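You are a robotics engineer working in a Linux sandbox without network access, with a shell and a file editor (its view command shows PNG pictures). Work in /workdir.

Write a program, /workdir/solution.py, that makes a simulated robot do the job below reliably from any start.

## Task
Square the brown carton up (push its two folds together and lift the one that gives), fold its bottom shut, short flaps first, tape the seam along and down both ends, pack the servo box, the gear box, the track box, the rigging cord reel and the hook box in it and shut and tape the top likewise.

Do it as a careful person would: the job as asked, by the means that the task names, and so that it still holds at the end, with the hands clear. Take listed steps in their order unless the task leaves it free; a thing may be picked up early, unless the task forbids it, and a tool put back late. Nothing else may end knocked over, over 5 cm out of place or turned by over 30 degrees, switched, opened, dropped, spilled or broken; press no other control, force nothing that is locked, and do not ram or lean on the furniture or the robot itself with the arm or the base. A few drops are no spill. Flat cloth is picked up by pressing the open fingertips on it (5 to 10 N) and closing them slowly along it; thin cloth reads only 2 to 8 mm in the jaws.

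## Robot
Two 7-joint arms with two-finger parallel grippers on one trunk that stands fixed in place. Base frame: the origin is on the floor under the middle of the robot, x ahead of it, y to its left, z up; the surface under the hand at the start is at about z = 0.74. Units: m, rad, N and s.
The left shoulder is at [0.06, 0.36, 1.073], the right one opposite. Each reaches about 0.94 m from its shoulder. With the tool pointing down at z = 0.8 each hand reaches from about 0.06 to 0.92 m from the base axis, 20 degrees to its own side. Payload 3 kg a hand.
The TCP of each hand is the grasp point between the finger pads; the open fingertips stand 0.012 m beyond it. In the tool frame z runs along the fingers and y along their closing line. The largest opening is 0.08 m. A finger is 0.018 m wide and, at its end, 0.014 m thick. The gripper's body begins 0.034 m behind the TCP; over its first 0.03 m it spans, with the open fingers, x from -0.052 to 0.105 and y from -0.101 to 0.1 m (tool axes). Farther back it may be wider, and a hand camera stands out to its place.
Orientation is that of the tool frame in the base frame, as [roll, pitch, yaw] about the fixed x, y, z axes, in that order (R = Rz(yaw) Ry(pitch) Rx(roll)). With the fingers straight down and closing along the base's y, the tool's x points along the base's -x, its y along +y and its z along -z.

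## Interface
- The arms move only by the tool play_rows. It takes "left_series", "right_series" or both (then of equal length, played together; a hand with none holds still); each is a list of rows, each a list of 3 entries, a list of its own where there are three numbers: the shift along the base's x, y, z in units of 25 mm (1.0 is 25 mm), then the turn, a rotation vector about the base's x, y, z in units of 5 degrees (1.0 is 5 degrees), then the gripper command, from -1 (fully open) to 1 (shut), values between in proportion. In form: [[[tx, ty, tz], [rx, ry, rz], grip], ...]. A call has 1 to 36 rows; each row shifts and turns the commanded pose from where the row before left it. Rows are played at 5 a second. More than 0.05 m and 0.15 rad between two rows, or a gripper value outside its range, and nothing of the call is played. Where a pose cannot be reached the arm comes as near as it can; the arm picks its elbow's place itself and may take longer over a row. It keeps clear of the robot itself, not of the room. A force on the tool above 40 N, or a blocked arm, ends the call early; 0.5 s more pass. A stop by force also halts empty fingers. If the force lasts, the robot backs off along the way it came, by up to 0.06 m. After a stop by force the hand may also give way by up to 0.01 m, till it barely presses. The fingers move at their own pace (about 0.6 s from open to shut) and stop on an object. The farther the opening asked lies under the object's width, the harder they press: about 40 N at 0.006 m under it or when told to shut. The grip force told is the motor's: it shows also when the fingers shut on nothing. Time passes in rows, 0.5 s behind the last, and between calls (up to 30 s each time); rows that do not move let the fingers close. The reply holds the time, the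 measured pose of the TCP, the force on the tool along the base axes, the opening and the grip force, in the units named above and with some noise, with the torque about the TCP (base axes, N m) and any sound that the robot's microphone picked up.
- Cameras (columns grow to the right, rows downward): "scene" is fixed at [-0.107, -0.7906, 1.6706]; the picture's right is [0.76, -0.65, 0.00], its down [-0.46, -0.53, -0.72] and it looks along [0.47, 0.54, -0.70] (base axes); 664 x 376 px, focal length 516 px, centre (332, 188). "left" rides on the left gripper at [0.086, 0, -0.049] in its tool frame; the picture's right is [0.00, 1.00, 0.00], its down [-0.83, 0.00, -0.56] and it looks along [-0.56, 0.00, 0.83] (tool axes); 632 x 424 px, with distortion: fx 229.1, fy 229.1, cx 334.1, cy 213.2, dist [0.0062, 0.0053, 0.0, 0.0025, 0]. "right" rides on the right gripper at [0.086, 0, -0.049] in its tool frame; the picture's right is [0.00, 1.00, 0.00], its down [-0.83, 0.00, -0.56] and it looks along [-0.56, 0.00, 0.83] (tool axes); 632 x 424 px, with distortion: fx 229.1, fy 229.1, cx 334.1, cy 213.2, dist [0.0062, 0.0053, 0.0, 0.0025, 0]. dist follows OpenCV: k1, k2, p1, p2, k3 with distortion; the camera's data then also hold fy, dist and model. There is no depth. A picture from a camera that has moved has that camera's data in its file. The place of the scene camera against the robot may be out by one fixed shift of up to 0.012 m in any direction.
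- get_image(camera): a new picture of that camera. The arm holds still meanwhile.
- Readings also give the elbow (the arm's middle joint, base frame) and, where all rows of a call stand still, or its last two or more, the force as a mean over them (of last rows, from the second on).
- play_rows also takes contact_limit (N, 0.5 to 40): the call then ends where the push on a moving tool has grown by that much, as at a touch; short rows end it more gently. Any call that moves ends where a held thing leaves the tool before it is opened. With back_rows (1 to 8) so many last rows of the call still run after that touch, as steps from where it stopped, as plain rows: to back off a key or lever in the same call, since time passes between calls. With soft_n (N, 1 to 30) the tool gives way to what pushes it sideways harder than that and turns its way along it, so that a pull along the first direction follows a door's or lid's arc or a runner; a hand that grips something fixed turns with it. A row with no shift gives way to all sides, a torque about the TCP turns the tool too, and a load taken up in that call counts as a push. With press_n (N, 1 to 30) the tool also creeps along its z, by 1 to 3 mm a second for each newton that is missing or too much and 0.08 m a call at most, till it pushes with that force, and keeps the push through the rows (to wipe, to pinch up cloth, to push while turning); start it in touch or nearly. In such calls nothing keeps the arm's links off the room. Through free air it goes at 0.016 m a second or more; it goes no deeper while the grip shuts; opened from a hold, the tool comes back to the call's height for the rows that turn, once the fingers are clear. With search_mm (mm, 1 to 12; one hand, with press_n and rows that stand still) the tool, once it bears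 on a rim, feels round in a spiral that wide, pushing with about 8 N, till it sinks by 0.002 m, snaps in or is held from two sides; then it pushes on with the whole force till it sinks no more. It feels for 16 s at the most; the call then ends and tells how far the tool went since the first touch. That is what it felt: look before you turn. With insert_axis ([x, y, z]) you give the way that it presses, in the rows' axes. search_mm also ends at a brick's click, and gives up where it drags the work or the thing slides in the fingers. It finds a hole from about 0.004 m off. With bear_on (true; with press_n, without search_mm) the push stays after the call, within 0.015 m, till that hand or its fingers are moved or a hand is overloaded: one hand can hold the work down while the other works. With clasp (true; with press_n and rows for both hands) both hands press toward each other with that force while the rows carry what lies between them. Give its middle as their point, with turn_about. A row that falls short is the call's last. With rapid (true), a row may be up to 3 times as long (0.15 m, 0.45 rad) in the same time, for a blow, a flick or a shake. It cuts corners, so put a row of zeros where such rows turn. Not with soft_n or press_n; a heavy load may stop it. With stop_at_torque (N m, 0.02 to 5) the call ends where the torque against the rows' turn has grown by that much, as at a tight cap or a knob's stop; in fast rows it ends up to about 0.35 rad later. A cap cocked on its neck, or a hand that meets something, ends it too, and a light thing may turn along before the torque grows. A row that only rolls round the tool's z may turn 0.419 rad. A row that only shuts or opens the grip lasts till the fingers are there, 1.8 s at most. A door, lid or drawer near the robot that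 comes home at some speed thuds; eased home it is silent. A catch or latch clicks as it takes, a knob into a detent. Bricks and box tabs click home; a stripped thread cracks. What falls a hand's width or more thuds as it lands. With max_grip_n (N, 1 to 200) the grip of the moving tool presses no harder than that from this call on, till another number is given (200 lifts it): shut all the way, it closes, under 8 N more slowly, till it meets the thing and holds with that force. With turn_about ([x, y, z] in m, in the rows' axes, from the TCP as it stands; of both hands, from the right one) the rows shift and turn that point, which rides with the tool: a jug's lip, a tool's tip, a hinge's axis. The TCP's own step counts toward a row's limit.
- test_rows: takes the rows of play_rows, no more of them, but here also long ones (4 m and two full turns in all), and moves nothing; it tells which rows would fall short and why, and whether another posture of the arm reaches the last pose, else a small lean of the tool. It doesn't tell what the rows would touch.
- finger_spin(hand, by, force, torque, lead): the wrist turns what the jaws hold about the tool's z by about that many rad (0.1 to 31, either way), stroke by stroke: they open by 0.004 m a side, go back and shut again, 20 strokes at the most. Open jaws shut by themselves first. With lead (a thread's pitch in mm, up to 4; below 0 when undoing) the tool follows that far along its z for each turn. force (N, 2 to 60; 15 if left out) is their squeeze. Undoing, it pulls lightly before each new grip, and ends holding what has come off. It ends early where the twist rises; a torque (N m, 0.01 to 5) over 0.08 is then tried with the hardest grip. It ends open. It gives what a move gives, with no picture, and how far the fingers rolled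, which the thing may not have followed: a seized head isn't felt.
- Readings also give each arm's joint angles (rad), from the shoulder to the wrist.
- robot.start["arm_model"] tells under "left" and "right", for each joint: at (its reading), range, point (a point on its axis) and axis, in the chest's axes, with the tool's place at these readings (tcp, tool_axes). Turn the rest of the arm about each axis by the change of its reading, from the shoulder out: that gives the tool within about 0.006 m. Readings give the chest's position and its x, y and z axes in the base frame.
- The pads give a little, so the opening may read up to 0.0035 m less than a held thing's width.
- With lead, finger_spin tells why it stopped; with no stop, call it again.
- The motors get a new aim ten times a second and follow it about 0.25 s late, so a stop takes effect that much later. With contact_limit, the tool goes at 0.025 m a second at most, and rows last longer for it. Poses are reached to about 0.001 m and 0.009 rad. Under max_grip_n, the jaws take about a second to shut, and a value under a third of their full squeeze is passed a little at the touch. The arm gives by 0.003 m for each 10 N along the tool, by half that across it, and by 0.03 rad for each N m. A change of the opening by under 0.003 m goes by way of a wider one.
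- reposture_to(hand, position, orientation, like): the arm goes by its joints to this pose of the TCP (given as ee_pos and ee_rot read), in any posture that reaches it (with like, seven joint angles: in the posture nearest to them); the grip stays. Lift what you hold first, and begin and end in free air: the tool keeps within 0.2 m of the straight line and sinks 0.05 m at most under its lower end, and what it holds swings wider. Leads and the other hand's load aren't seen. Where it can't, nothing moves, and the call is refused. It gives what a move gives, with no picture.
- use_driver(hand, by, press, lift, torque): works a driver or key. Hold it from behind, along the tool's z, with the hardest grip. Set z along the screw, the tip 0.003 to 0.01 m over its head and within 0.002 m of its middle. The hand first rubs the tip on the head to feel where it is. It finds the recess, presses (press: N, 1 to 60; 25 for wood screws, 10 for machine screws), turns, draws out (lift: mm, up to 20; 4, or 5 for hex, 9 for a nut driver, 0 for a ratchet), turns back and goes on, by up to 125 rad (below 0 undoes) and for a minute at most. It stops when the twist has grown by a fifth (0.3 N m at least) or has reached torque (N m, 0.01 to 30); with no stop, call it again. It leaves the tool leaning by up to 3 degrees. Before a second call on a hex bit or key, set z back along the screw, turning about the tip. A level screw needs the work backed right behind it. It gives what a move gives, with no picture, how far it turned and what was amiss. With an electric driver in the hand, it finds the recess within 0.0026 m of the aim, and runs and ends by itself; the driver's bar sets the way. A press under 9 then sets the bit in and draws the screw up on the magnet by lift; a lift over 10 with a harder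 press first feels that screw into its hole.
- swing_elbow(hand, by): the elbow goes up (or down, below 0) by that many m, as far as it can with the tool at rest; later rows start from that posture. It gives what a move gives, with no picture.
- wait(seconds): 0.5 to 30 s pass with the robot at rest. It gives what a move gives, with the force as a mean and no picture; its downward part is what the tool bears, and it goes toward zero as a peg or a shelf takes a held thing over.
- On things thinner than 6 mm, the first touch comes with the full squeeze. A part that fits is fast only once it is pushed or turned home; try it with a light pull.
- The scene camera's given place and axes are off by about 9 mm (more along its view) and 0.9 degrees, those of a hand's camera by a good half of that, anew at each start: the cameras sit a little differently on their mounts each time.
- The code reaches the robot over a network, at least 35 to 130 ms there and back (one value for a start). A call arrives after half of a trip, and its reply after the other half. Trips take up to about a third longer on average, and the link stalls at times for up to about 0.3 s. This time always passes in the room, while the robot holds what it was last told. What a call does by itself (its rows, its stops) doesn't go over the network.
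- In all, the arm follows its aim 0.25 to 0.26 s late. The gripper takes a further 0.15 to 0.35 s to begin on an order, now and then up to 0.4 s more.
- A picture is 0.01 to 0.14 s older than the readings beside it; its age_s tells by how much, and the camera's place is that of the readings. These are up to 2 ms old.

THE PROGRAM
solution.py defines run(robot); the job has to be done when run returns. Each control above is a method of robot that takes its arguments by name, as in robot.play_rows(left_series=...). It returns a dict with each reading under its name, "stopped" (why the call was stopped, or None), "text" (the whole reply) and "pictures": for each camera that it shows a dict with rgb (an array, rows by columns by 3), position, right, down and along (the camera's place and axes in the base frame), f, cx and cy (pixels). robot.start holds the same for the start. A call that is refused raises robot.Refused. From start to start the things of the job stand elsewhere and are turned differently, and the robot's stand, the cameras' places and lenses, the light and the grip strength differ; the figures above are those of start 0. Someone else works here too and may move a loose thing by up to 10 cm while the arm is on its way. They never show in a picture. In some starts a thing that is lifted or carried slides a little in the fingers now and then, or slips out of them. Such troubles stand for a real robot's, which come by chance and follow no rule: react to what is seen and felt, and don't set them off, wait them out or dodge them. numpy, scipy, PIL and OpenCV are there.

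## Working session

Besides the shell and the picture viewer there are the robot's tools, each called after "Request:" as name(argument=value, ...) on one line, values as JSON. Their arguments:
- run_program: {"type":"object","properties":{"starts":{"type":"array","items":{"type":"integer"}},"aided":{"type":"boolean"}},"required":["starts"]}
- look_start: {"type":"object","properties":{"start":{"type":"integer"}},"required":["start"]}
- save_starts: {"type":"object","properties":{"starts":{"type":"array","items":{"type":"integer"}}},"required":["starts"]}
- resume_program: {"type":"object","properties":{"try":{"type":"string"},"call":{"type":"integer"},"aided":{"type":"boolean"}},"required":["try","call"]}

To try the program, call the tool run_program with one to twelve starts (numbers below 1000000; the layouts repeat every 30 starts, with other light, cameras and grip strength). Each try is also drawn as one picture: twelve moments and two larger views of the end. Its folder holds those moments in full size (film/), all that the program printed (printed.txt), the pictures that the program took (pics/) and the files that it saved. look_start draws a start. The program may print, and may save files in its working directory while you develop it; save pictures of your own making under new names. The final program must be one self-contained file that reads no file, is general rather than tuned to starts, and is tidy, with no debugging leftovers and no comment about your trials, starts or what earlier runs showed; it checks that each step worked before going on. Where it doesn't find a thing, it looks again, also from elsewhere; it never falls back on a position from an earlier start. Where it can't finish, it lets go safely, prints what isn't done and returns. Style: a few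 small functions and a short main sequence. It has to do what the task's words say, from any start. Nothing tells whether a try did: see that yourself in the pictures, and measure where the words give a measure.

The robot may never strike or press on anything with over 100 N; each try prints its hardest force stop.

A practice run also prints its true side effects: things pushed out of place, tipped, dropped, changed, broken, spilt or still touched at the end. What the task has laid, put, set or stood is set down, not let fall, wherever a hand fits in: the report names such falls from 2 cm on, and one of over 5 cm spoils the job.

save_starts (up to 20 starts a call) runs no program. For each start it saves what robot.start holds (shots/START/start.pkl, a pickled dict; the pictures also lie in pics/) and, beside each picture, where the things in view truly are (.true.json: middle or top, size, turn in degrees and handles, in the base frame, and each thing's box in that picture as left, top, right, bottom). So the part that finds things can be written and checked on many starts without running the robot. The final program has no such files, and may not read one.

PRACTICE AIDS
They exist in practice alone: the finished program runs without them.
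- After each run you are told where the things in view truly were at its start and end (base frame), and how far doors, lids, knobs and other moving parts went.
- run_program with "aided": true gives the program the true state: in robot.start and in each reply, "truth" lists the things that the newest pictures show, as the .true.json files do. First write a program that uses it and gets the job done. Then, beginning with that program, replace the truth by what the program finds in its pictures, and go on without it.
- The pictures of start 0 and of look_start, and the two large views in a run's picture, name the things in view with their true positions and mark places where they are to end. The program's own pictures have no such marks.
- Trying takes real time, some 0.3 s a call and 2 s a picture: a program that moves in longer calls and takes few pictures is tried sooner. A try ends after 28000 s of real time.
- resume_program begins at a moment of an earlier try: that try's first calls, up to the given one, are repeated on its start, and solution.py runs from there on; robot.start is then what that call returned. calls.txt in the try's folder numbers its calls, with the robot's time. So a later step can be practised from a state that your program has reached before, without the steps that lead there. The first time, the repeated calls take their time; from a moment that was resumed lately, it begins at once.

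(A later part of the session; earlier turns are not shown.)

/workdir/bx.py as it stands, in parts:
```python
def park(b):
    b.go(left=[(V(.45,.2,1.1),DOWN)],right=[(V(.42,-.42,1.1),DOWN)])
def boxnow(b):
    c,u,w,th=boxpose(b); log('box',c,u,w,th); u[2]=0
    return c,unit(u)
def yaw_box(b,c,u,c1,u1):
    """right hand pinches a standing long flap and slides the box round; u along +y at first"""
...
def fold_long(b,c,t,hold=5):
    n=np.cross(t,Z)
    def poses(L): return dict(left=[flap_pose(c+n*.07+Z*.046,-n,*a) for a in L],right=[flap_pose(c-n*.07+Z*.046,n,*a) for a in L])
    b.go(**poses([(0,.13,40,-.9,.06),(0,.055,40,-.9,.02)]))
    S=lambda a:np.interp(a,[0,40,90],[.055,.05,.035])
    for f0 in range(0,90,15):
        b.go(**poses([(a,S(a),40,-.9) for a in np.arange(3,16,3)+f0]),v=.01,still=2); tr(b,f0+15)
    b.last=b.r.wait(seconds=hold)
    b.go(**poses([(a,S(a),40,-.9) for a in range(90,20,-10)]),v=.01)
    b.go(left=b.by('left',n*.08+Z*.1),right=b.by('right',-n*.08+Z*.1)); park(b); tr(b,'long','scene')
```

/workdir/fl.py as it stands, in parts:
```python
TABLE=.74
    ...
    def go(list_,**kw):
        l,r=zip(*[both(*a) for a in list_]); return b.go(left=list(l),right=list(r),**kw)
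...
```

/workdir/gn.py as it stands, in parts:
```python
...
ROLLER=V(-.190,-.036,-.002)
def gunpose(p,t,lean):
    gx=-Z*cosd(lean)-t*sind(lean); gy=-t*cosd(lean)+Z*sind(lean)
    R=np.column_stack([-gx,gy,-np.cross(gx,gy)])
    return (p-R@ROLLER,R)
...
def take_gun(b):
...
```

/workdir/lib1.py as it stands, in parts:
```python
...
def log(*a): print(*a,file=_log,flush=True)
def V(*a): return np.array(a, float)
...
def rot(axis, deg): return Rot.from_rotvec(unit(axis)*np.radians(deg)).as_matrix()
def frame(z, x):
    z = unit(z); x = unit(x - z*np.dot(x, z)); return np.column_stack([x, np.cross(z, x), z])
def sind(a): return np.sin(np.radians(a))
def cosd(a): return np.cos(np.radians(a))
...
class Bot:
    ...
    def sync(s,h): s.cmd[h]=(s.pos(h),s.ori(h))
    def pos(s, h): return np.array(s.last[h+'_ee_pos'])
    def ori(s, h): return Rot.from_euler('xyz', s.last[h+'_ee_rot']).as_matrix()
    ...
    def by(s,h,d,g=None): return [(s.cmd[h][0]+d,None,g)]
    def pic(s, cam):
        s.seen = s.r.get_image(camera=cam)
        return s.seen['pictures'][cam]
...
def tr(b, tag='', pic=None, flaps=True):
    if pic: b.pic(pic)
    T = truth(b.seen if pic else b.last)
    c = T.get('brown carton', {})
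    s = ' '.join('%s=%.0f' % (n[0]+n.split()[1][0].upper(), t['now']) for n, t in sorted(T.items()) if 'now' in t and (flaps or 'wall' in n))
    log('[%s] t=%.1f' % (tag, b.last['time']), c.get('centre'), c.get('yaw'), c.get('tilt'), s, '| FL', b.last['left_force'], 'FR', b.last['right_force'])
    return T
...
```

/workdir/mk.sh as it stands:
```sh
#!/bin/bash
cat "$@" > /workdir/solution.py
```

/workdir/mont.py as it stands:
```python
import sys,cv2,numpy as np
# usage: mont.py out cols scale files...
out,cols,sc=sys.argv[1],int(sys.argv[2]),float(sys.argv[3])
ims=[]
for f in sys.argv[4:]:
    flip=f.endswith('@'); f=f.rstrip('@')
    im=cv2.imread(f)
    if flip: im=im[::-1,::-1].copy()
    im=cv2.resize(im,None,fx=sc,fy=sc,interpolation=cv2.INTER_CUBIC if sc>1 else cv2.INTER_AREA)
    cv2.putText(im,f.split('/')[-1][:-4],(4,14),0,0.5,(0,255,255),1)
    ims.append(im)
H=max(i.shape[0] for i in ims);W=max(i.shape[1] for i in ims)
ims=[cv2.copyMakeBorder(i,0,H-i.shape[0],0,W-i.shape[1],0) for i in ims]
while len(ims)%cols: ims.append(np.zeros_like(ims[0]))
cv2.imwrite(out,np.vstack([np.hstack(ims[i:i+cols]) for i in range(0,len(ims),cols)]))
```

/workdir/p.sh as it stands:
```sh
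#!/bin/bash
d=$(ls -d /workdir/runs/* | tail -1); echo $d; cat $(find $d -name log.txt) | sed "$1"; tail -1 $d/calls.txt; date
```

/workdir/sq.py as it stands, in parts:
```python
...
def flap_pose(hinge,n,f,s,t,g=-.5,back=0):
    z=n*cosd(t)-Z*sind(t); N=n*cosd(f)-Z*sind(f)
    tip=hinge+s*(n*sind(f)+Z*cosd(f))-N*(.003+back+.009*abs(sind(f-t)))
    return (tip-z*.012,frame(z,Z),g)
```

```bash
cd /workdir && ./p.sh 's/ [lr][BTW]=[-0-9]*//g; s/ [bf][TW]=[-0-9]*//g'; d=$(ls -d runs/* | tail -1); python mont.py v/m.png 2 1.2 $(ls $d/pics/*.png | tail -6)
```

```text
/workdir/runs/030_start3
[let go] t=243.1 [0.446, -0.072, 0.856] -165.0 90 bB=90 fB=90 | FL [0.6, -0.6, 0.7] FR [1.3, 0.3, 9.3]
     roller t -0.0317 n -0.0013 z 0.0134 F t -1.3 n -0.1 z 13.6 Tq 0.02
TXT ['heard: rip, rip']
[0] t=248.0 [0.446, -0.072, 0.856] -165.0 90 bB=90 fB=90 | FL [-0.5, 0.0, 0.1] FR [1.7, 0.3, 10.4]
     roller t -0.0035 n -0.0009 z 0.0130 F t -1.7 n -0.2 z 14.7 Tq -0.30
TXT ['heard: rip, rip']
[0.03] t=250.8 [0.446, -0.073, 0.856] -165.0 90 bB=90 fB=90 | FL [0.0, 0.7, 1.4] FR [1.4, 1.6, 7.3]
     roller t 0.0241 n -0.0011 z 0.0123 F t -1.8 n 1.2 z 11.6 Tq -0.61
TXT ['heard: rip, rip']
[0.06] t=253.5 [0.446, -0.073, 0.856] -165.0 90 bB=90 fB=90 | FL [0.6, 0.4, 0.1] FR [1.1, 0.3, 4.6]
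     roller t 0.0542 n -0.0015 z 0.0114 F t -1.1 n -0.0 z 8.9 Tq -0.60
TXT ['heard: rip']
[0.085] t=256.1 [0.446, -0.073, 0.856] -165.0 90 bB=90 fB=90 | FL [0.6, -0.1, 0.6] FR [0.7, 0.3, 0.7]
     roller t 0.0814 n -0.0020 z 0.0109 F t -0.8 n 0.1 z 5.0 Tq -0.35
STOP stopped in row 9 (left hand): the arm was blocked; the commanded pose is now the measured one
STOP stopped in row 8 (left hand): the arm was blocked; the commanded pose is now the measured one
[back] t=261.0 [0.474, -0.087, 0.856] -166.0 90 bB=90 fB=90 | FL [0.4, -0.4, 0.8] FR [2.8, -1.8, -7.7]
     roller t 0.0898 n -0.0278 z -0.0035 F t -2.2 n -2.5 z -3.4 Tq 0.31
TXT ["right hand out of reach, approached as far as the arm can: row 15 (row 15: the arm would meet the robot's body; short by 0.003 m and 0.017 rad)", 'the left forearm leant on something, up to 5 N', 'hardest press of base, trunk or arm so far: 43 N']
OFF right [0.0191 0.0002 0.0199] 0.151 [-0.827, -0.759, 0.574, 3.033, 1.232, 2.155, -0.346]
[edge] t=264.7 [0.474, -0.087, 0.856] -166.0 90 bB=90 fB=90 | FL [-0.6, 0.0, -0.3] FR [-0.1, 1.0, -4.1]
     roller t 0.1043 n -0.0246 z -0.0015 F t -0.2 n 1.0 z 0.2 Tq 0.29
TXT ["right hand out of reach, approached as far as the arm can: row 1 (row 1: the arm would meet the robot's body; short by 0.004 m and 0.017 rad)", 'hardest press of base, trunk or arm so far: 43 N']
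OFF right [0.0191 0.0002 0.035 ] 0.151 [-0.827, -0.759, 0.572, 3.033, 1.232, 2.155, -0.346]
[-0.025] t=265.4 [0.474, -0.087, 0.856] -166.0 90 bB=90 fB=90 | FL [-0.3, 0.0, 0.7] FR [0.4, -0.3, -3.2]
     roller t 0.1043 n -0.0246 z -0.0014 F t -0.3 n -0.4 z 1.1 Tq 0.24
TXT ["right hand out of reach, approached as far as the arm can: row 1 (row 1: the arm would meet the robot's body; short by 0.004 m and 0.017 rad)", 'hardest press of base, trunk or arm so far: 43 N']
OFF right [0.0191 0.0002 0.0499] 0.151 [-0.827, -0.759, 0.572, 3.033, 1.232, 2.155, -0.346]
[-0.04] t=266.2 [0.474, -0.087, 0.856] -166.0 90 bB=90 fB=90 | FL [0.2, -0.5, 0.5] FR [-0.2, -0.2, -4.0]
     roller t 0.1043 n -0.0246 z -0.0015 F t 0.2 n -0.1 z 0.3 Tq 0.26
TXT ["right hand out of reach, approached as far as the arm can: row 2 (row 2: the arm would meet the robot's body; short by 0.004 m and 0.017 rad)", 'hardest press of base, trunk or arm so far: 43 N']
OFF right [0.0191 0.0002 0.0599] 0.151 [-0.827, -0.759, 0.572, 3.033, 1.232, 2.155, -0.346]
[-0.05] t=267.2 [0.474, -0.087, 0.856] -166.0 90 bB=90 fB=90 | FL [-0.7, -0.1, 0.1] FR [0.7, -0.1, -4.3]
     roller t 0.1043 n -0.0246 z -0.0015 F t -0.6 n -0.3 z 0.0 Tq 0.27
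TXT ['hardest press of base, trunk or arm so far: 43 N']
[45] t=268.6 [0.474, -0.087, 0.856] -166.0 90 bB=90 fB=90 | FL [1.1, -0.8, -0.4] FR [0.6, 0.3, -4.2]
     roller t 0.1056 n 0.0010 z -0.0502 F t -0.7 n 0.1 z 0.1 Tq 0.26
TXT ['hardest press of base, trunk or arm so far: 43 N']
[40] t=269.8 [0.474, -0.087, 0.856] -166.0 90 bB=90 fB=90 | FL [-0.3, 0.7, -0.1] FR [-0.4, -0.4, -4.6]
     roller t 0.1051 n 0.0014 z -0.0494 F t 0.5 n -0.3 z -0.3 Tq 0.26
TXT ['hardest press of base, trunk or arm so far: 43 N']
[35] t=270.9 [0.474, -0.087, 0.856] -166.0 90 bB=90 fB=90 | FL [-0.9, -0.4, -0.5] FR [0.3, -0.8, -4.7]
     roller t 0.1064 n 0.0007 z -0.0496 F t -0.1 n -0.9 z -0.4 Tq 0.25
TXT ['right hand out of reach, approached as far as the arm can: row 3 (row 3: the arm would meet the other arm; short by 0.006 m and 0.035 rad)', 'hardest press of base, trunk or arm so far: 43 N']
[30] t=272.1 [0.474, -0.087, 0.856] -166.0 90 bB=90 fB=90 | FL [5.3, 1.0, -2.0] FR [-6.2, -1.1, -0.8]
     roller t 0.1090 n 0.0011 z -0.0504 F t 6.3 n 0.6 z 3.5 Tq 0.36
TXT ['right hand out of reach, approached as far as the arm can: row 1 (row 1: the arm would meet the other arm; short by 0.006 m and 0.035 rad)', 'hardest press of base, trunk or arm so far: 43 N']
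OFF right [-0.0246 -0.0055 -0.0086] 0.133 [-0.831, -0.394, 0.689, 2.906, 1.283, 1.998, -0.143]
[25] t=273.0 [0.474, -0.087, 0.856] -166.0 90 bB=90 fB=90 | FL [4.8, 1.6, -1.0] FR [-4.3, -1.0, -1.9]
     roller t 0.1089 n 0.0013 z -0.0507 F t 4.4 n 0.2 z 2.4 Tq 0.25
TXT ['right hand out of reach, approached as far as the arm can: row 1 (row 1: the arm would meet the other arm; short by 0.003 m and 0.052 rad)', 'hardest press of base, trunk or arm so far: 43 N']
OFF right [-0.0034  0.0003 -0.0086] 0.133 [-0.831, -0.394, 0.689, 2.906, 1.283, 1.998, -0.143]
[out] t=273.7 [0.474, -0.087, 0.856] -166.0 90 bB=90 fB=90 | FL [4.9, 1.2, -1.2] FR [-5.2, -2.5, -2.6]
     roller t 0.1089 n 0.0013 z -0.0507 F t 5.7 n -1.0 z 1.7 Tq 0.32
TXT ["right hand out of reach, approached as far as the arm can: row 9 (row 9: the arm would meet the robot's body; short by 0.008 m and 0.0 rad)", 'heard: snap', 'hardest press of base, trunk or arm so far: 43 N']
OFF right [ 0.0102  0.0034 -0.0023] 0.006 [-1.143, -0.838, 0.899, 3.032, 1.253, 2.435, -0.276]
[out] t=276.2 [0.474, -0.087, 0.856] -166.0 90 bB=90 fB=90 | FL [-0.6, 0.1, 0.3] FR [0.6, 0.1, -5.0]
     roller t 0.1602 n 0.0006 z -0.0327 F t -0.6 n -0.1 z -0.7 Tq 0.26
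TXT ['hardest press of base, trunk or arm so far: 43 N']
[free] t=277.8 [0.474, -0.087, 0.856] -166.0 90 bB=90 fB=90 | FL [0.1, 0.6, -0.1] FR [0.2, 1.0, -4.1]
     roller t 0.1599 n 0.0005 z -0.0326 F t -0.5 n 0.9 z 0.2 Tq 0.21
TXT ["right hand out of reach, approached as far as the arm can: row 1 (row 1: the arm would meet the robot's body; short by 0.029 m and 0.0 rad)", 'hardest press of base, trunk or arm so far: 43 N']
OFF right [-0.0759  0.2339 -0.0693] 0.436 [-1.141, -0.883, 0.874, 3.033, 1.253, 2.478, -0.257]
TXT ['left hand out of reach, approached as far as the arm can: row 7 (row 7: the arm is stretched; short by 0.003 m and 0.035 rad)', 'hardest press of base, trunk or arm so far: 43 N']
OFF left [-0.0453 -0.0123  0.0177] 0.588 [-2.477, -1.239, 2.616, 0.396, 1.059, 2.089, 0.89]
[look] t=280.9 [0.474, -0.087, 0.856] -166.0 90 bB=90 fB=90 | FL [0.8, 0.3, -0.4] FR [-0.6, -0.8, -3.6]
     roller t 0.1606 n 0.0004 z -0.0229 F t 0.8 n -0.6 z 0.7 Tq 0.26
125 281.1 s get_image
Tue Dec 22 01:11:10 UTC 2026
```

View /workdir/v/m.png

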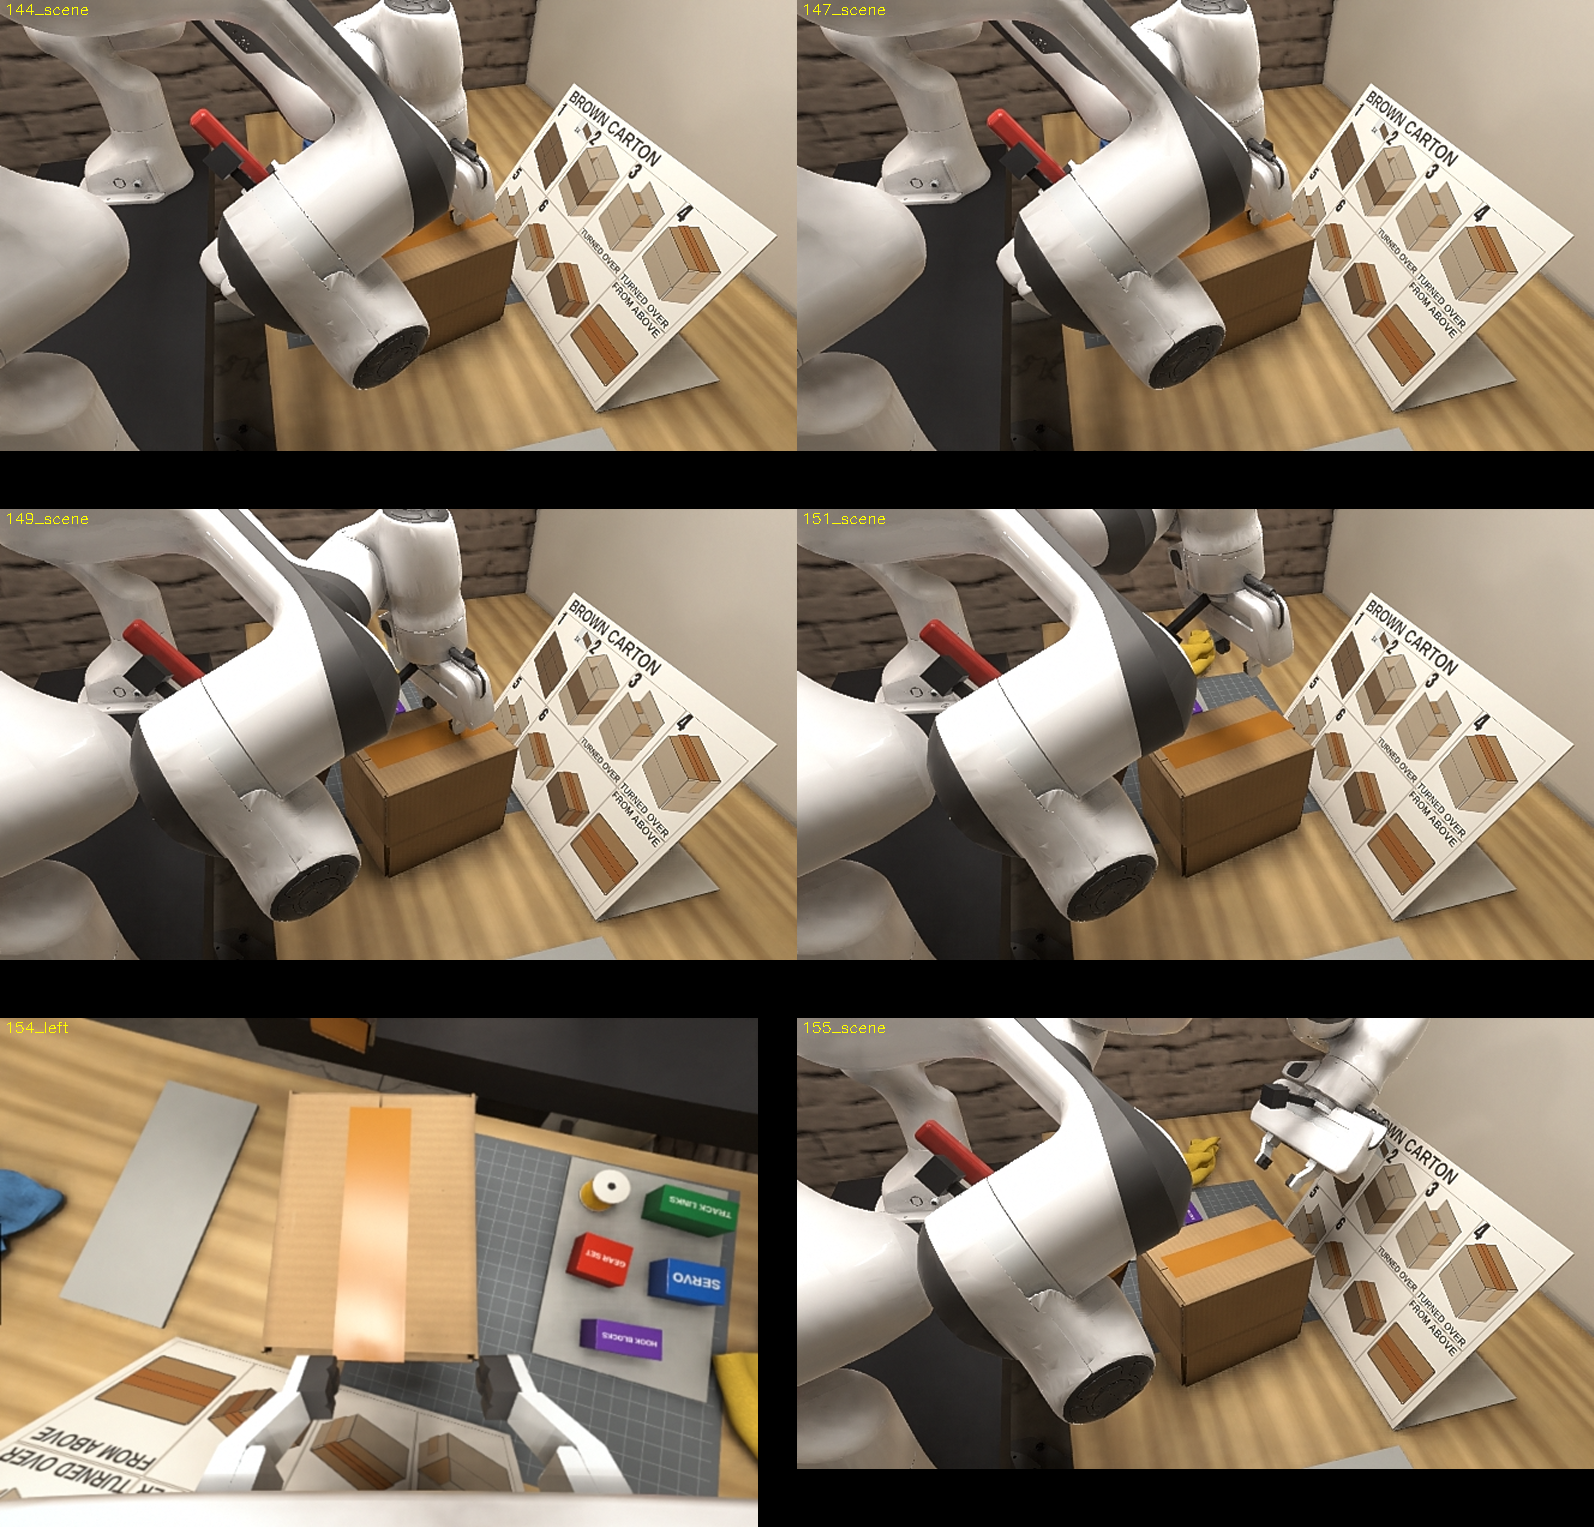

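```bash
cd /workdir && cat > tp.py <<'E'
def tape(b,top,t):
    n=np.cross(Z,-t)   # toward the left side
    r=.012; off=np.zeros(3)
    roller=lambda:b.pos('right')+b.ori('right')@ROLLER
    def G(a,z,l,fa=0,fz=0):
        F=t*fa+Z*(fz-0); ax=t*sind(l-11)+Z*cosd(l-11); s=np.cross(n,ax)
        return gunpose(top+off+t*a+Z*z-s*(s@F)*.00125-ax*(ax@F)*.00036,t,l)
    def st(tag,cam=None):
        T=tr(b,tag,cam); q=roller()-top; F=V(*b.last['right_force'])
        log('     roller t %.4f n %.4f z %.4f'%(q@t,q@n,q[2]),'F t %.1f n %.1f z %.1f'%(F@t,F@n,F[2]+4.2),'Tq %.2f'%(V(*b.last['right_wrist_torque'])@n))
    def hold(z,tl=5):
        zz=-Z*cosd(tl)-t*sind(tl)
        return (top+t*.075+Z*(z+.009*abs(sind(tl)))-zz*.012,frame(zz,t),-.4)
    spot=V(top[0],top[1]-.17,TABLE+r)
    b.go(right=[gunpose(spot+Z*.15,t,60),gunpose(spot+Z*.012,t,10)],w=.12)
    b.go(right=[gunpose(spot-Z*.01,t,10)],v=.001,contact_limit=4); off[2]=roller()[2]-spot[2]; log('off',off,b.last['right_force'])
    b.go(right=[gunpose(spot+Z*(top[2]-TABLE+.06),t,5)],left=[hold(.09)]); b.go(left=[hold(.04)],v=.02)
    b.go(left=[hold(-.006)],v=.005,still=2); st('held'); log(b.last['left_joint angles'],b.last['left_elbow'])
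    b.go(right=[G(-.13,.04,5),G(-.13,-.055,5)])
    b.go(right=[G(-.1135,-.055,5,-3)],v=.003,still=3); st('wall')
    off+=t*((roller()-top)@t+.1135)
    b.go(right=[G(-.1135,-.055,5,-4.6)],v=.002,still=2); st('wall')
    b.go(right=[G(-.1135,-.03,5,-4.6)],v=.004); st('wall')
    b.go(right=[G(-.1135,-.003,5,-4.6)],v=.004); st('wall')
    for ks in ((15,30),(45,60),(75,90)):
        b.go(right=[G(-.1015-r*cosd(k),r*sind(k),5,-4.6*cosd(k),(4.6+k/25)*sind(k)) for k in ks],v=.002); st(ks[1])
    b.go(right=[G(-.07,r,5,-1.5,10)],v=.004); st('top')
    b.go(left=[hold(.04)],v=.01); p,R,g=hold(.08); 
    side=lambda z:(lambda q:(q[0]+Z*z,q[1],-.5))(flap_pose(top-t*.03+n*.07-Z*.003,-n,90,.025,45))
    b.go(left=[(p,R),(p+n*.22+Z*.05,R),(side(.1)[0]+n*.15,side(0)[1])])
    for a,l in ((-.03,15),(.01,25),(.05,40),(.088,50)):
        b.go(right=[G(a,r,l,-1,8)],v=.006); st(a)
    b.go(left=[side(.06),side(.01)]); b.go(left=[side(-.005)],v=.004,still=2); st('side','left')
    for ks in ((0,15,30),(45,60),(75,90)):
        b.go(right=[G(.1015+r*sind(k),r*cosd(k),52,4.6*sind(k),(7-k/35)*cosd(k)) for k in ks],v=.002); st(ks[1])
    for z in (-.02,-.04,-.055):
        b.go(right=[G(.1135,z,52,4.6)],v=.004); st(z)
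    for l in (46,40,35,30,25):
        b.go(right=[G(.1135+max(0,(40-l)*.0004),-.055,l,4.6)],w=.04); st(l)
    b.go(right=[G(.13,-.055,25)],v=.004); st('out')
    b.go(right=[G(.16,-.055,25)],v=.006); st('out')
    b.go(right=[G(.15,.05,25)],v=.01); st('up')
    b.go(left=[side(.03)],v=.01); b.go(left=[(side(.15)[0]+n*.15,side(0)[1])],right=[gunpose(V(.48,-.36,1.0),t,60)]); st('free','scene')
E
cat > e4.py <<'E'
def run(robot):
    b = Bot(robot)
    b.go(left=b.by('left',V(0,.07,.1)),right=b.by('right',V(0,-.07,.1))); park(b)
    c,u=boxnow(b); u*=np.sign(u[1]); t=rot(Z,25)@-X
    yaw_box(b,c,u,V(.485,-.12,c[2]),-t); park(b)
    c,u=boxnow(b); t=-u*np.sign(u[0])
    fold_long(b,c,t); c,u=boxnow(b); t=-u*np.sign(u[0])
    take_gun(b); b.pic('scene')
    tape(b,c+Z*.0475,t)
E
sed -i "s/tr(b,f0+15)/pass/" bx.py
./mk.sh lib1.py sq.py fl.py gn.py bx.py tp.py e4.py
```

```text
(no output)
```

Request:
resume_program(try="021_start3", call=45, aided=true)

```text
start 3: the program ran to its end; ended at 291 s after 70 calls; force stops 1, the hardest at 41 N; side effects: parcel gun is still touched; picture: runs/031_start3/film.png
truly, at the start (base frame, m): brown carton middle [0.478, -0.088, 0.742], turned -89.0 degrees; servo box middle [0.428, 0.194, 0.759], turned -87.0 degrees; brown carton inside top [0.438, -0.088, 0.813], turned -89.0 degrees; gear box middle [0.427, 0.094, 0.758], turned -96.0 degrees; track box middle [0.338, 0.187, 0.76], turned -94.0 degrees; rigging cord reel middle [0.337, 0.085, 0.76], turned 89.0 degrees; hook box middle [0.514, 0.128, 0.761], turned -85.0 degrees; brown carton back wall middle [0.479, -0.228, 0.751], turned to 178.0 degrees (shut 90.0, open 0.0); yellow duster middle [0.585, 0.359, 0.756]; brown carton back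 top flap middle [0.56, -0.227, 0.751], turned to 0.0 degrees (shut 90.0, open 0.0); blue bench towel middle [0.445, 0.39, 0.756]; brown carton right wall middle [0.479, -0.258, 0.744], turned to 2.0 degrees (shut 90.0, open 0.0); brown carton right top flap middle [0.557, -0.257, 0.744], turned to -0.0 degrees (shut 90.0, open 0.0); goods board middle [0.422, 0.144, 0.743], turned -91.0 degrees; brown carton back bottom flap middle [0.398, -0.228, 0.751], turned to 0.0 degrees (shut 90.0, open 0.0); brown carton right bottom flap middle [0.402, -0.258, 0.744], turned to -0.0 degrees (shut 90.0, open 0.0)
truly, at the end (base frame, m): brown carton middle [0.495, -0.031, 0.856], turned -145.0 degrees; servo box middle [0.428, 0.194, 0.759], turned -87.0 degrees; brown carton inside top [0.536, -0.089, 0.896], turned -145.0 degrees; gear box middle [0.427, 0.094, 0.758], turned -96.0 degrees; track box middle [0.338, 0.187, 0.76], turned -94.0 degrees; rigging cord reel middle [0.337, 0.085, 0.76], turned 89.0 degrees; red tape gun middle [0.391, -0.404, 1.119], turned 21.0 degrees; brown carton front bottom flap middle [0.515, -0.06, 0.902], turned to 90.3 degrees (shut 90.0, open 0.0); brown carton left bottom flap middle [0.59, -0.052, 0.898], turned to 90.0 degrees (shut 90.0, open 0.0); brown carton right bottom flap middle [0.482, -0.128, 0.898], turned to 90.0 degrees (shut 90.0, open 0.0); brown carton back bottom flap middle [0.556, -0.12, 0.902], turned to 90.2 degrees (shut 90.0, open 0.0); brown carton left wall middle [0.619, -0.032, 0.856], turned to 89.5 degrees (shut 90.0, open 0.0); brown carton right wall middle [0.452, -0.148, 0.856], turned to 89.5 degrees (shut 90.0, open 0.0); goods board middle [0.422, 0.144, 0.743], turned -91.0 degrees; brown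 carton back wall middle [0.576, -0.149, 0.856], turned to 90.5 degrees (shut 90.0, open 0.0); brown carton right top flap middle [0.452, -0.148, 0.779], turned to -0.0 degrees (shut 90.0, open 0.0)
truly, parts that move: brown carton back wall turns from 90 (shut) to 0 (open) degrees: 178 at the start, 90.1 to 178 on the way, 90.5 at the end; brown carton back top flap turns from 90 (shut) to 0 (open) degrees: 0 at the start, -0.2 to 1.1 on the way, 1.1 at the end; brown carton right wall turns from 90 (shut) to 0 (open) degrees: 2 at the start, 2 to 89.9 on the way, 89.5 at the end; brown carton right top flap turns from 90 (shut) to 0 (open) degrees: -0 at the start, -0 to -0 on the way, -0 at the end; brown carton back bottom flap turns from 90 (shut) to 0 (open) degrees: 0 at the start, 0 to 90.4 on the way, 90.2 at the end; brown carton right bottom flap turns from 90 (shut) to 0 (open) degrees: -0 at the start, -0 to 90.2 on the way, 90 at the end; brown carton left bottom flap turns from 90 (shut) to 0 (open) degrees: 81.3 at the start, 81.2 to 90 on the way, 90 at the end; brown carton left wall turns from 90 (shut) to 0 (open) degrees: 89.4 at the start, 88.2 to 89.9 on the way, 89.5 at the end
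```

```bash
cd /workdir && ./p.sh 's/ [lr][BTW]=[-0-9]*//g; s/ [bf][TW]=[-0-9]*//g; s/| FR.*//;s/FR .*//'; d=$(ls -d runs/* | tail -1); python mont.py v/m.png 2 1.2 $(ls $d/pics/*.png | tail -2)
```

```text
/workdir/runs/031_start3
box [ 0.4925 -0.2475  0.856 ] [-0.025   0.9997  0.    ] [-0. -0. -1.] 89.4
[pinch] t=159.2 [0.421, -0.247, 0.856] -89.0 90 bB=0 fB=0 | FL [-0.2, 0.0, 0.1] 
[yawed] t=164.2 [0.461, -0.053, 0.856] -155.0 90 bB=0 fB=0 | FL [-0.2, 0.3, -0.1] 
box [ 0.4896 -0.1198  0.856 ] [0.911  0.4124 0.    ] [-0. -0. -1.] 88.2
[long] t=200.7 [0.46, -0.056, 0.856] -155.0 90 bB=48 fB=47 | FL [-0.3, 0.4, 0.0] 
box [ 0.4895 -0.1216  0.856 ] [0.9055 0.4244 0.    ] [-0. -0. -1.] 89.3
STOP stopped in row 13 (right hand): the force on the tool changed by as much as was asked; the commanded pose now lies on the row's line, as far along as 
off [0.     0.     0.0013] [0.5, 0.0, -4.9]
[held] t=226.2 [0.461, -0.057, 0.856] -155.0 90 bB=90 fB=90 | FL [-0.5, -1.3, 15.0] 
     roller t 0.0736 n -0.1541 z 0.0725 F t 0.1 n -0.4 z -1.0 Tq 0.15
[-1.316, -0.674, 2.187, 1.881, 0.6, 0.904, 1.04] [0.0655, 0.1181, 1.291]
[wall] t=231.4 [0.461, -0.057, 0.856] -155.0 90 bB=90 fB=90 | FL [-2.0, -1.3, 15.7] 
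     roller t -0.1128 n 0.0010 z -0.0533 F t -1.9 n 1.0 z -0.1 Tq -0.35
[wall] t=232.8 [0.461, -0.057, 0.856] -155.0 90 bB=90 fB=90 | FL [-1.0, -0.8, 14.3] 
     roller t -0.1122 n 0.0014 z -0.0525 F t -4.3 n -0.3 z 0.8 Tq -0.64
TXT ['heard: rip']
[wall] t=234.7 [0.46, -0.057, 0.856] -155.0 90 bB=90 fB=90 | FL [-1.2, -1.0, 15.0] 
     roller t -0.1123 n 0.0008 z -0.0281 F t -3.2 n -0.3 z -0.3 Tq -0.67
[wall] t=236.7 [0.461, -0.057, 0.856] -155.0 90 bB=90 fB=90 | FL [-2.7, -0.1, 15.4] 
     roller t -0.1118 n 0.0002 z -0.0001 F t -4.1 n -0.3 z 0.9 Tq -0.55
[30] t=238.3 [0.461, -0.057, 0.856] -155.0 90 bB=90 fB=90 | FL [-2.3, 0.7, 14.9] 
     roller t -0.1067 n 0.0011 z 0.0065 F t -1.1 n 0.2 z 1.1 Tq 0.00
[60] t=239.4 [0.461, -0.057, 0.856] -155.0 90 bB=90 fB=90 | FL [-2.1, -1.4, 15.7] 
     roller t -0.1038 n 0.0014 z 0.0105 F t -0.1 n -0.3 z 0.4 Tq 0.11
[90] t=240.4 [0.461, -0.057, 0.856] -155.0 90 bB=90 fB=90 | FL [-1.0, -1.3, 15.6] 
     roller t -0.1012 n 0.0012 z 0.0114 F t 0.4 n 0.4 z 0.7 Tq 0.12
TXT ['heard: rip']
[top] t=242.8 [0.461, -0.057, 0.856] -155.0 90 bB=90 fB=90 | FL [-1.7, 0.2, 15.7] 
     roller t -0.0695 n 0.0012 z 0.0134 F t -1.8 n 0.8 z 13.1 Tq 0.01
TXT ['heard: rip, rip, rip']
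[-0.03] t=252.3 [0.46, -0.056, 0.856] -155.0 90 bB=90 fB=90 | FL [0.5, 0.5, -0.3] 
     roller t -0.0290 n 0.0013 z 0.0128 F t 0.2 n -0.9 z 8.6 Tq 0.04
TXT ['heard: rip, rip']
[0.01] t=255.5 [0.46, -0.056, 0.856] -155.0 90 bB=90 fB=90 | FL [0.0, 0.1, 0.6] 
     roller t 0.0104 n 0.0013 z 0.0122 F t 1.0 n -0.1 z 11.9 Tq -0.17
TXT ['heard: rip, rip']
[0.05] t=259.3 [0.46, -0.056, 0.856] -155.0 90 bB=90 fB=90 | FL [0.5, 0.1, 0.2] 
     roller t 0.0509 n 0.0014 z 0.0110 F t -1.4 n -0.4 z 6.7 Tq -0.61
TXT ['heard: rip, rip']
[0.088] t=262.2 [0.46, -0.056, 0.856] -155.0 90 bB=90 fB=90 | FL [0.1, -0.7, 0.5] 
     roller t 0.0895 n 0.0019 z 0.0102 F t -1.6 n -0.4 z 7.4 Tq -0.77
[side] t=265.8 [0.461, -0.057, 0.856] -155.0 90 bB=90 fB=90 | FL [2.0, 0.0, 12.8] 
     roller t 0.0896 n 0.0017 z 0.0100 F t 0.6 n -0.1 z 7.7 Tq -0.77
[15] t=268.6 [0.46, -0.057, 0.856] -155.0 90 bB=90 fB=90 | FL [2.3, 1.9, 13.3] 
     roller t 0.1099 n 0.0015 z 0.0065 F t 2.4 n -0.8 z 3.9 Tq 0.29
[60] t=269.6 [0.46, -0.057, 0.856] -155.0 90 bB=90 fB=90 | FL [2.4, 0.7, 12.7] 
     roller t 0.1110 n 0.0016 z 0.0049 F t 1.4 n 0.5 z 2.3 Tq 0.33
[90] t=270.8 [0.46, -0.057, 0.856] -155.0 90 bB=90 fB=90 | FL [3.2, 0.9, 12.7] 
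     roller t 0.1112 n 0.0016 z 0.0043 F t 8.4 n -0.0 z 10.7 Tq 0.16
[-0.02] t=272.3 [0.468, -0.051, 0.856] -153.0 90 bB=90 fB=90 | FL [4.8, 2.2, 12.0] 
     roller t 0.1076 n 0.0040 z -0.0064 F t 22.2 n -0.5 z 29.9 Tq -1.16
[-0.04] t=273.9 [0.477, -0.045, 0.856] -151.0 90 bB=90 fB=90 | FL [4.9, 2.8, 13.0] 
     roller t 0.1062 n 0.0043 z -0.0254 F t 18.0 n -1.3 z 24.1 Tq -1.43
[-0.055] t=275.2 [0.482, -0.042, 0.856] -149.0 90 bB=90 fB=90 | FL [5.0, 3.0, 13.9] 
     roller t 0.1054 n 0.0040 z -0.0389 F t 20.2 n -1.7 z 23.1 Tq -1.64
[46] t=276.4 [0.487, -0.037, 0.856] -148.0 90 bB=90 fB=90 | FL [4.0, 3.5, 12.6] 
     roller t 0.1042 n 0.0049 z -0.0413 F t 18.6 n -1.3 z 23.4 Tq -1.55
[40] t=277.6 [0.492, -0.033, 0.856] -146.0 90 bB=90 fB=90 | FL [5.4, 2.1, 13.8] 
     roller t 0.1034 n 0.0046 z -0.0412 F t 23.5 n -2.5 z 28.7 Tq -1.39
STOP stopped in row 3 (right hand): the force on the tool passed its limit at 41 N (the readings are from after the stop); the commanded pose is now the me
[35] t=279.2 [0.495, -0.031, 0.856] -145.0 90 bB=90 fB=90 | FL [0.3, 0.4, 2.0] 
     roller t 0.1050 n 0.0049 z -0.0419 F t 0.2 n -0.9 z -0.4 Tq 0.28
[30] t=280.6 [0.495, -0.031, 0.856] -145.0 90 bB=90 fB=90 | FL [-0.4, -1.1, 3.7] 
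     roller t 0.1127 n -0.0010 z -0.0516 F t 0.0 n -0.1 z -0.6 Tq 0.22
[25] t=281.9 [0.495, -0.031, 0.856] -145.0 90 bB=90 fB=90 | FL [0.1, -0.5, 4.0] 
     roller t 0.1147 n 0.0000 z -0.0518 F t 0.4 n 0.2 z 0.5 Tq 0.22
[out] t=283.5 [0.495, -0.031, 0.856] -145.0 90 bB=90 fB=90 | FL [-0.7, 0.2, 4.1] 
     roller t 0.1303 n 0.0002 z -0.0524 F t -0.2 n 0.4 z -0.5 Tq 0.21
TXT ['heard: snap']
[out] t=285.1 [0.495, -0.031, 0.856] -145.0 90 bB=90 fB=90 | FL [0.3, -0.4, 3.8] 
     roller t 0.1607 n -0.0001 z -0.0533 F t 0.3 n -0.2 z 0.1 Tq 0.19
[up] t=287.9 [0.495, -0.031, 0.856] -145.0 90 bB=90 fB=90 | FL [-0.2, -1.0, 3.2] 
     roller t 0.1513 n 0.0007 z 0.0515 F t 0.4 n -0.3 z 0.6 Tq 0.18
[free] t=291.1 [0.495, -0.031, 0.856] -145.0 90 bB=90 fB=90 | FL [-0.4, 0.3, 0.4] 
     roller t 0.1110 n -0.2121 z 0.0960 F t 0.0 n 0.1 z 0.2 Tq 0.29
115 291.2 s get_image
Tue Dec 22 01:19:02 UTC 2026
```

View /workdir/v/m.png

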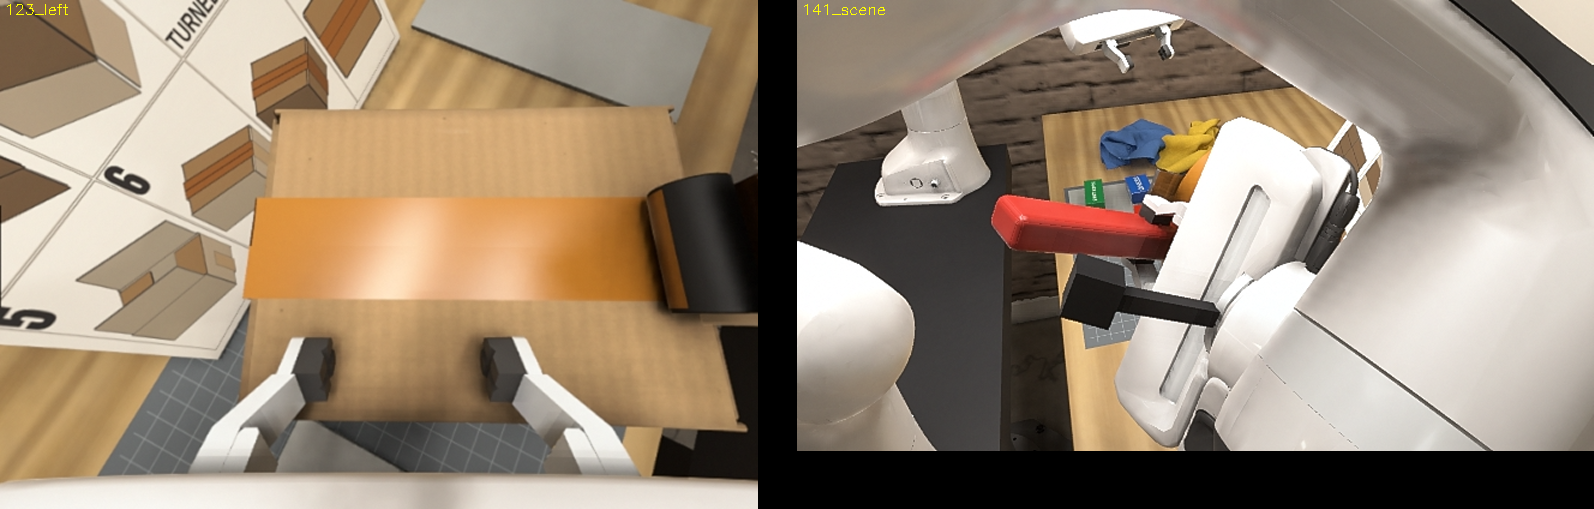

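```bash
cd /workdir && grep -n "get_image" runs/031_start3/calls.txt | tail -8; python - <<'E'
s=open('tp.py').read()
i=s.index("    b.go(right=[G(-.13,.04,5)")
s=s[:i]+'''    def lay(way,axis,f,v=.004):
        b.go(right=way,v=v,press_n=f,insert_axis=list(axis)); log(b.last['text'].split('\\n')[0][:200]); b.sync('right')
    here=lambda d,l:gunpose(roller()+d,t,l)
    b.go(right=[G(-.13,.04,5),G(-.125,-.055,5),G(-.116,-.055,5)],v=.02)
    lay([(None,)]*10,t,4.6); st('wall')
    lay([here(Z*.025,5)],t,4.6); st('wall')
    lay([here(Z*.03,5)],t,4.6); st('wall')
    b.go(right=[G(-.113,.012,8),G(-.1,.016,10),G(-.096,.014,10)],v=.005)
    lay([(None,)]*10,-Z,8); st('top')
    lay([here(t*.025,10)],-Z,8); st('top')
    b.go(left=[hold(.04)],v=.01); p,R,g=hold(.08); 
    side=lambda z:(lambda q:(q[0]+Z*z,q[1],-.5))(flap_pose(top-t*.03+n*.07-Z*.003,-n,90,.025,45))
    b.go(left=[(p,R),(p+n*.22+Z*.05,R),(side(.1)[0]+n*.15,side(0)[1])])
    lay([here(t*.085,15)],-Z,8,.006); st('top')
    lay([here(t*.085,20)],-Z,8,.006); st('top')
    b.go(left=[side(.06),side(.01)]); b.go(left=[side(-.006)],v=.004,still=2); st('side','left')
    b.go(right=[G(.106,.013,22),G(.12,.008,52),G(.12,-.006,52),G(.116,-.006,52)],v=.005,w=.08)
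    lay([(None,)]*10,-t,4.6); st('wall')
    lay([here(-Z*.025,52)],-t,4.6); st('wall')
    lay([here(-Z*.025,52)],-t,4.6); st('wall')
    for l in (46,40,35,30,25):
        lay([here(0,l)]+[(None,)]*3,-t,4.6); st(l)
    b.go(right=[G(.13,-.055,25)],v=.004); st('out')
    b.go(right=[G(.16,-.055,25)],v=.006); st('out')
    b.go(right=[G(.15,.05,25)],v=.01); st('up')
    b.go(left=[side(.03)],v=.01); b.go(left=[(side(.15)[0]+n*.15,side(0)[1])],right=[gunpose(V(.48,-.36,1.0),t,60)]); st('free','scene')
'''
open('tp.py','w').write(s)
E
cat > e6.py <<'E'
def run(robot):
    b = Bot(robot)
    tape(b,V(.4895,-.1216,.856+.0475),-V(.9055,.4244,0))
E
./mk.sh lib1.py sq.py fl.py gn.py bx.py tp.py e6.py
```

```text
48:48 153.7 s get_image
55:55 170.3 s get_image
67:67 200.7 s get_image
68:68 200.8 s get_image
70:70 202.0 s get_image
75:75 211.1 s get_image
98:98 265.8 s get_image
115:115 291.2 s get_image
```

Request:
resume_program(try="031_start3", call=75, aided=true)

```text
start 3: the program ran to its end; ended at 298 s after 34 calls; force stops 0; side effects: parcel gun is still touched; picture: runs/032_start3/film.png
truly, at the start (base frame, m): brown carton middle [0.478, -0.088, 0.742], turned -89.0 degrees; servo box middle [0.428, 0.194, 0.759], turned -87.0 degrees; brown carton inside top [0.438, -0.088, 0.813], turned -89.0 degrees; gear box middle [0.427, 0.094, 0.758], turned -96.0 degrees; track box middle [0.338, 0.187, 0.76], turned -94.0 degrees; rigging cord reel middle [0.337, 0.085, 0.76], turned 89.0 degrees; hook box middle [0.514, 0.128, 0.761], turned -85.0 degrees; brown carton back wall middle [0.479, -0.228, 0.751], turned to 178.0 degrees (shut 90.0, open 0.0); yellow duster middle [0.585, 0.359, 0.756]; brown carton back top flap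 middle [0.56, -0.227, 0.751], turned to 0.0 degrees (shut 90.0, open 0.0); blue bench towel middle [0.445, 0.39, 0.756]; brown carton right wall middle [0.479, -0.258, 0.744], turned to 2.0 degrees (shut 90.0, open 0.0); brown carton right top flap middle [0.557, -0.257, 0.744], turned to -0.0 degrees (shut 90.0, open 0.0); goods board middle [0.422, 0.144, 0.743], turned -91.0 degrees; brown carton back bottom flap middle [0.398, -0.228, 0.751], turned to 0.0 degrees (shut 90.0, open 0.0); brown carton right bottom flap middle [0.402, -0.258, 0.744], turned to -0.0 degrees (shut 90.0, open 0.0)
truly, at the end (base frame, m): brown carton middle [0.46, -0.057, 0.856], turned -155.0 degrees; servo box middle [0.428, 0.194, 0.759], turned -87.0 degrees; brown carton inside top [0.49, -0.122, 0.896], turned -155.0 degrees; gear box middle [0.427, 0.094, 0.758], turned -96.0 degrees; track box middle [0.338, 0.187, 0.76], turned -94.0 degrees; rigging cord reel middle [0.337, 0.085, 0.76], turned 89.0 degrees; red tape gun middle [0.396, -0.398, 1.117], turned 25.0 degrees; brown carton front bottom flap middle [0.475, -0.089, 0.902], turned to 90.3 degrees (shut 90.0, open 0.0); brown carton left bottom flap middle [0.55, -0.094, 0.898], turned to 90.0 degrees (shut 90.0, open 0.0); brown carton right bottom flap middle [0.43, -0.15, 0.898], turned to 90.0 degrees (shut 90.0, open 0.0); brown carton back bottom flap middle [0.505, -0.155, 0.902], turned to 90.1 degrees (shut 90.0, open 0.0); brown carton left wall middle [0.582, -0.079, 0.856], turned to 89.5 degrees (shut 90.0, open 0.0); brown carton right wall middle [0.397, -0.165, 0.856], turned to 89.5 degrees (shut 90.0, open 0.0); goods board middle [0.422, 0.144, 0.743], turned -91.0 degrees; brown carton back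 wall middle [0.519, -0.187, 0.856], turned to 90.5 degrees (shut 90.0, open 0.0); brown carton right top flap middle [0.397, -0.164, 0.779], turned to -0.0 degrees (shut 90.0, open 0.0)
truly, parts that move: brown carton back wall turns from 90 (shut) to 0 (open) degrees: 178 at the start, 90.1 to 178 on the way, 90.5 at the end; brown carton back top flap turns from 90 (shut) to 0 (open) degrees: 0 at the start, -0.2 to 1.5 on the way, 1.4 at the end; brown carton right wall turns from 90 (shut) to 0 (open) degrees: 2 at the start, 2 to 89.9 on the way, 89.5 at the end; brown carton right top flap turns from 90 (shut) to 0 (open) degrees: -0 at the start, -0 to -0 on the way, -0 at the end; brown carton back bottom flap turns from 90 (shut) to 0 (open) degrees: 0 at the start, 0 to 90.3 on the way, 90.1 at the end; brown carton right bottom flap turns from 90 (shut) to 0 (open) degrees: -0 at the start, -0 to 90 on the way, 90 at the end; brown carton left bottom flap turns from 90 (shut) to 0 (open) degrees: 81.3 at the start, 81.2 to 90 on the way, 90 at the end; brown carton left wall turns from 90 (shut) to 0 (open) degrees: 89.4 at the start, 88.2 to 89.9 on the way, 89.5 at the end
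```

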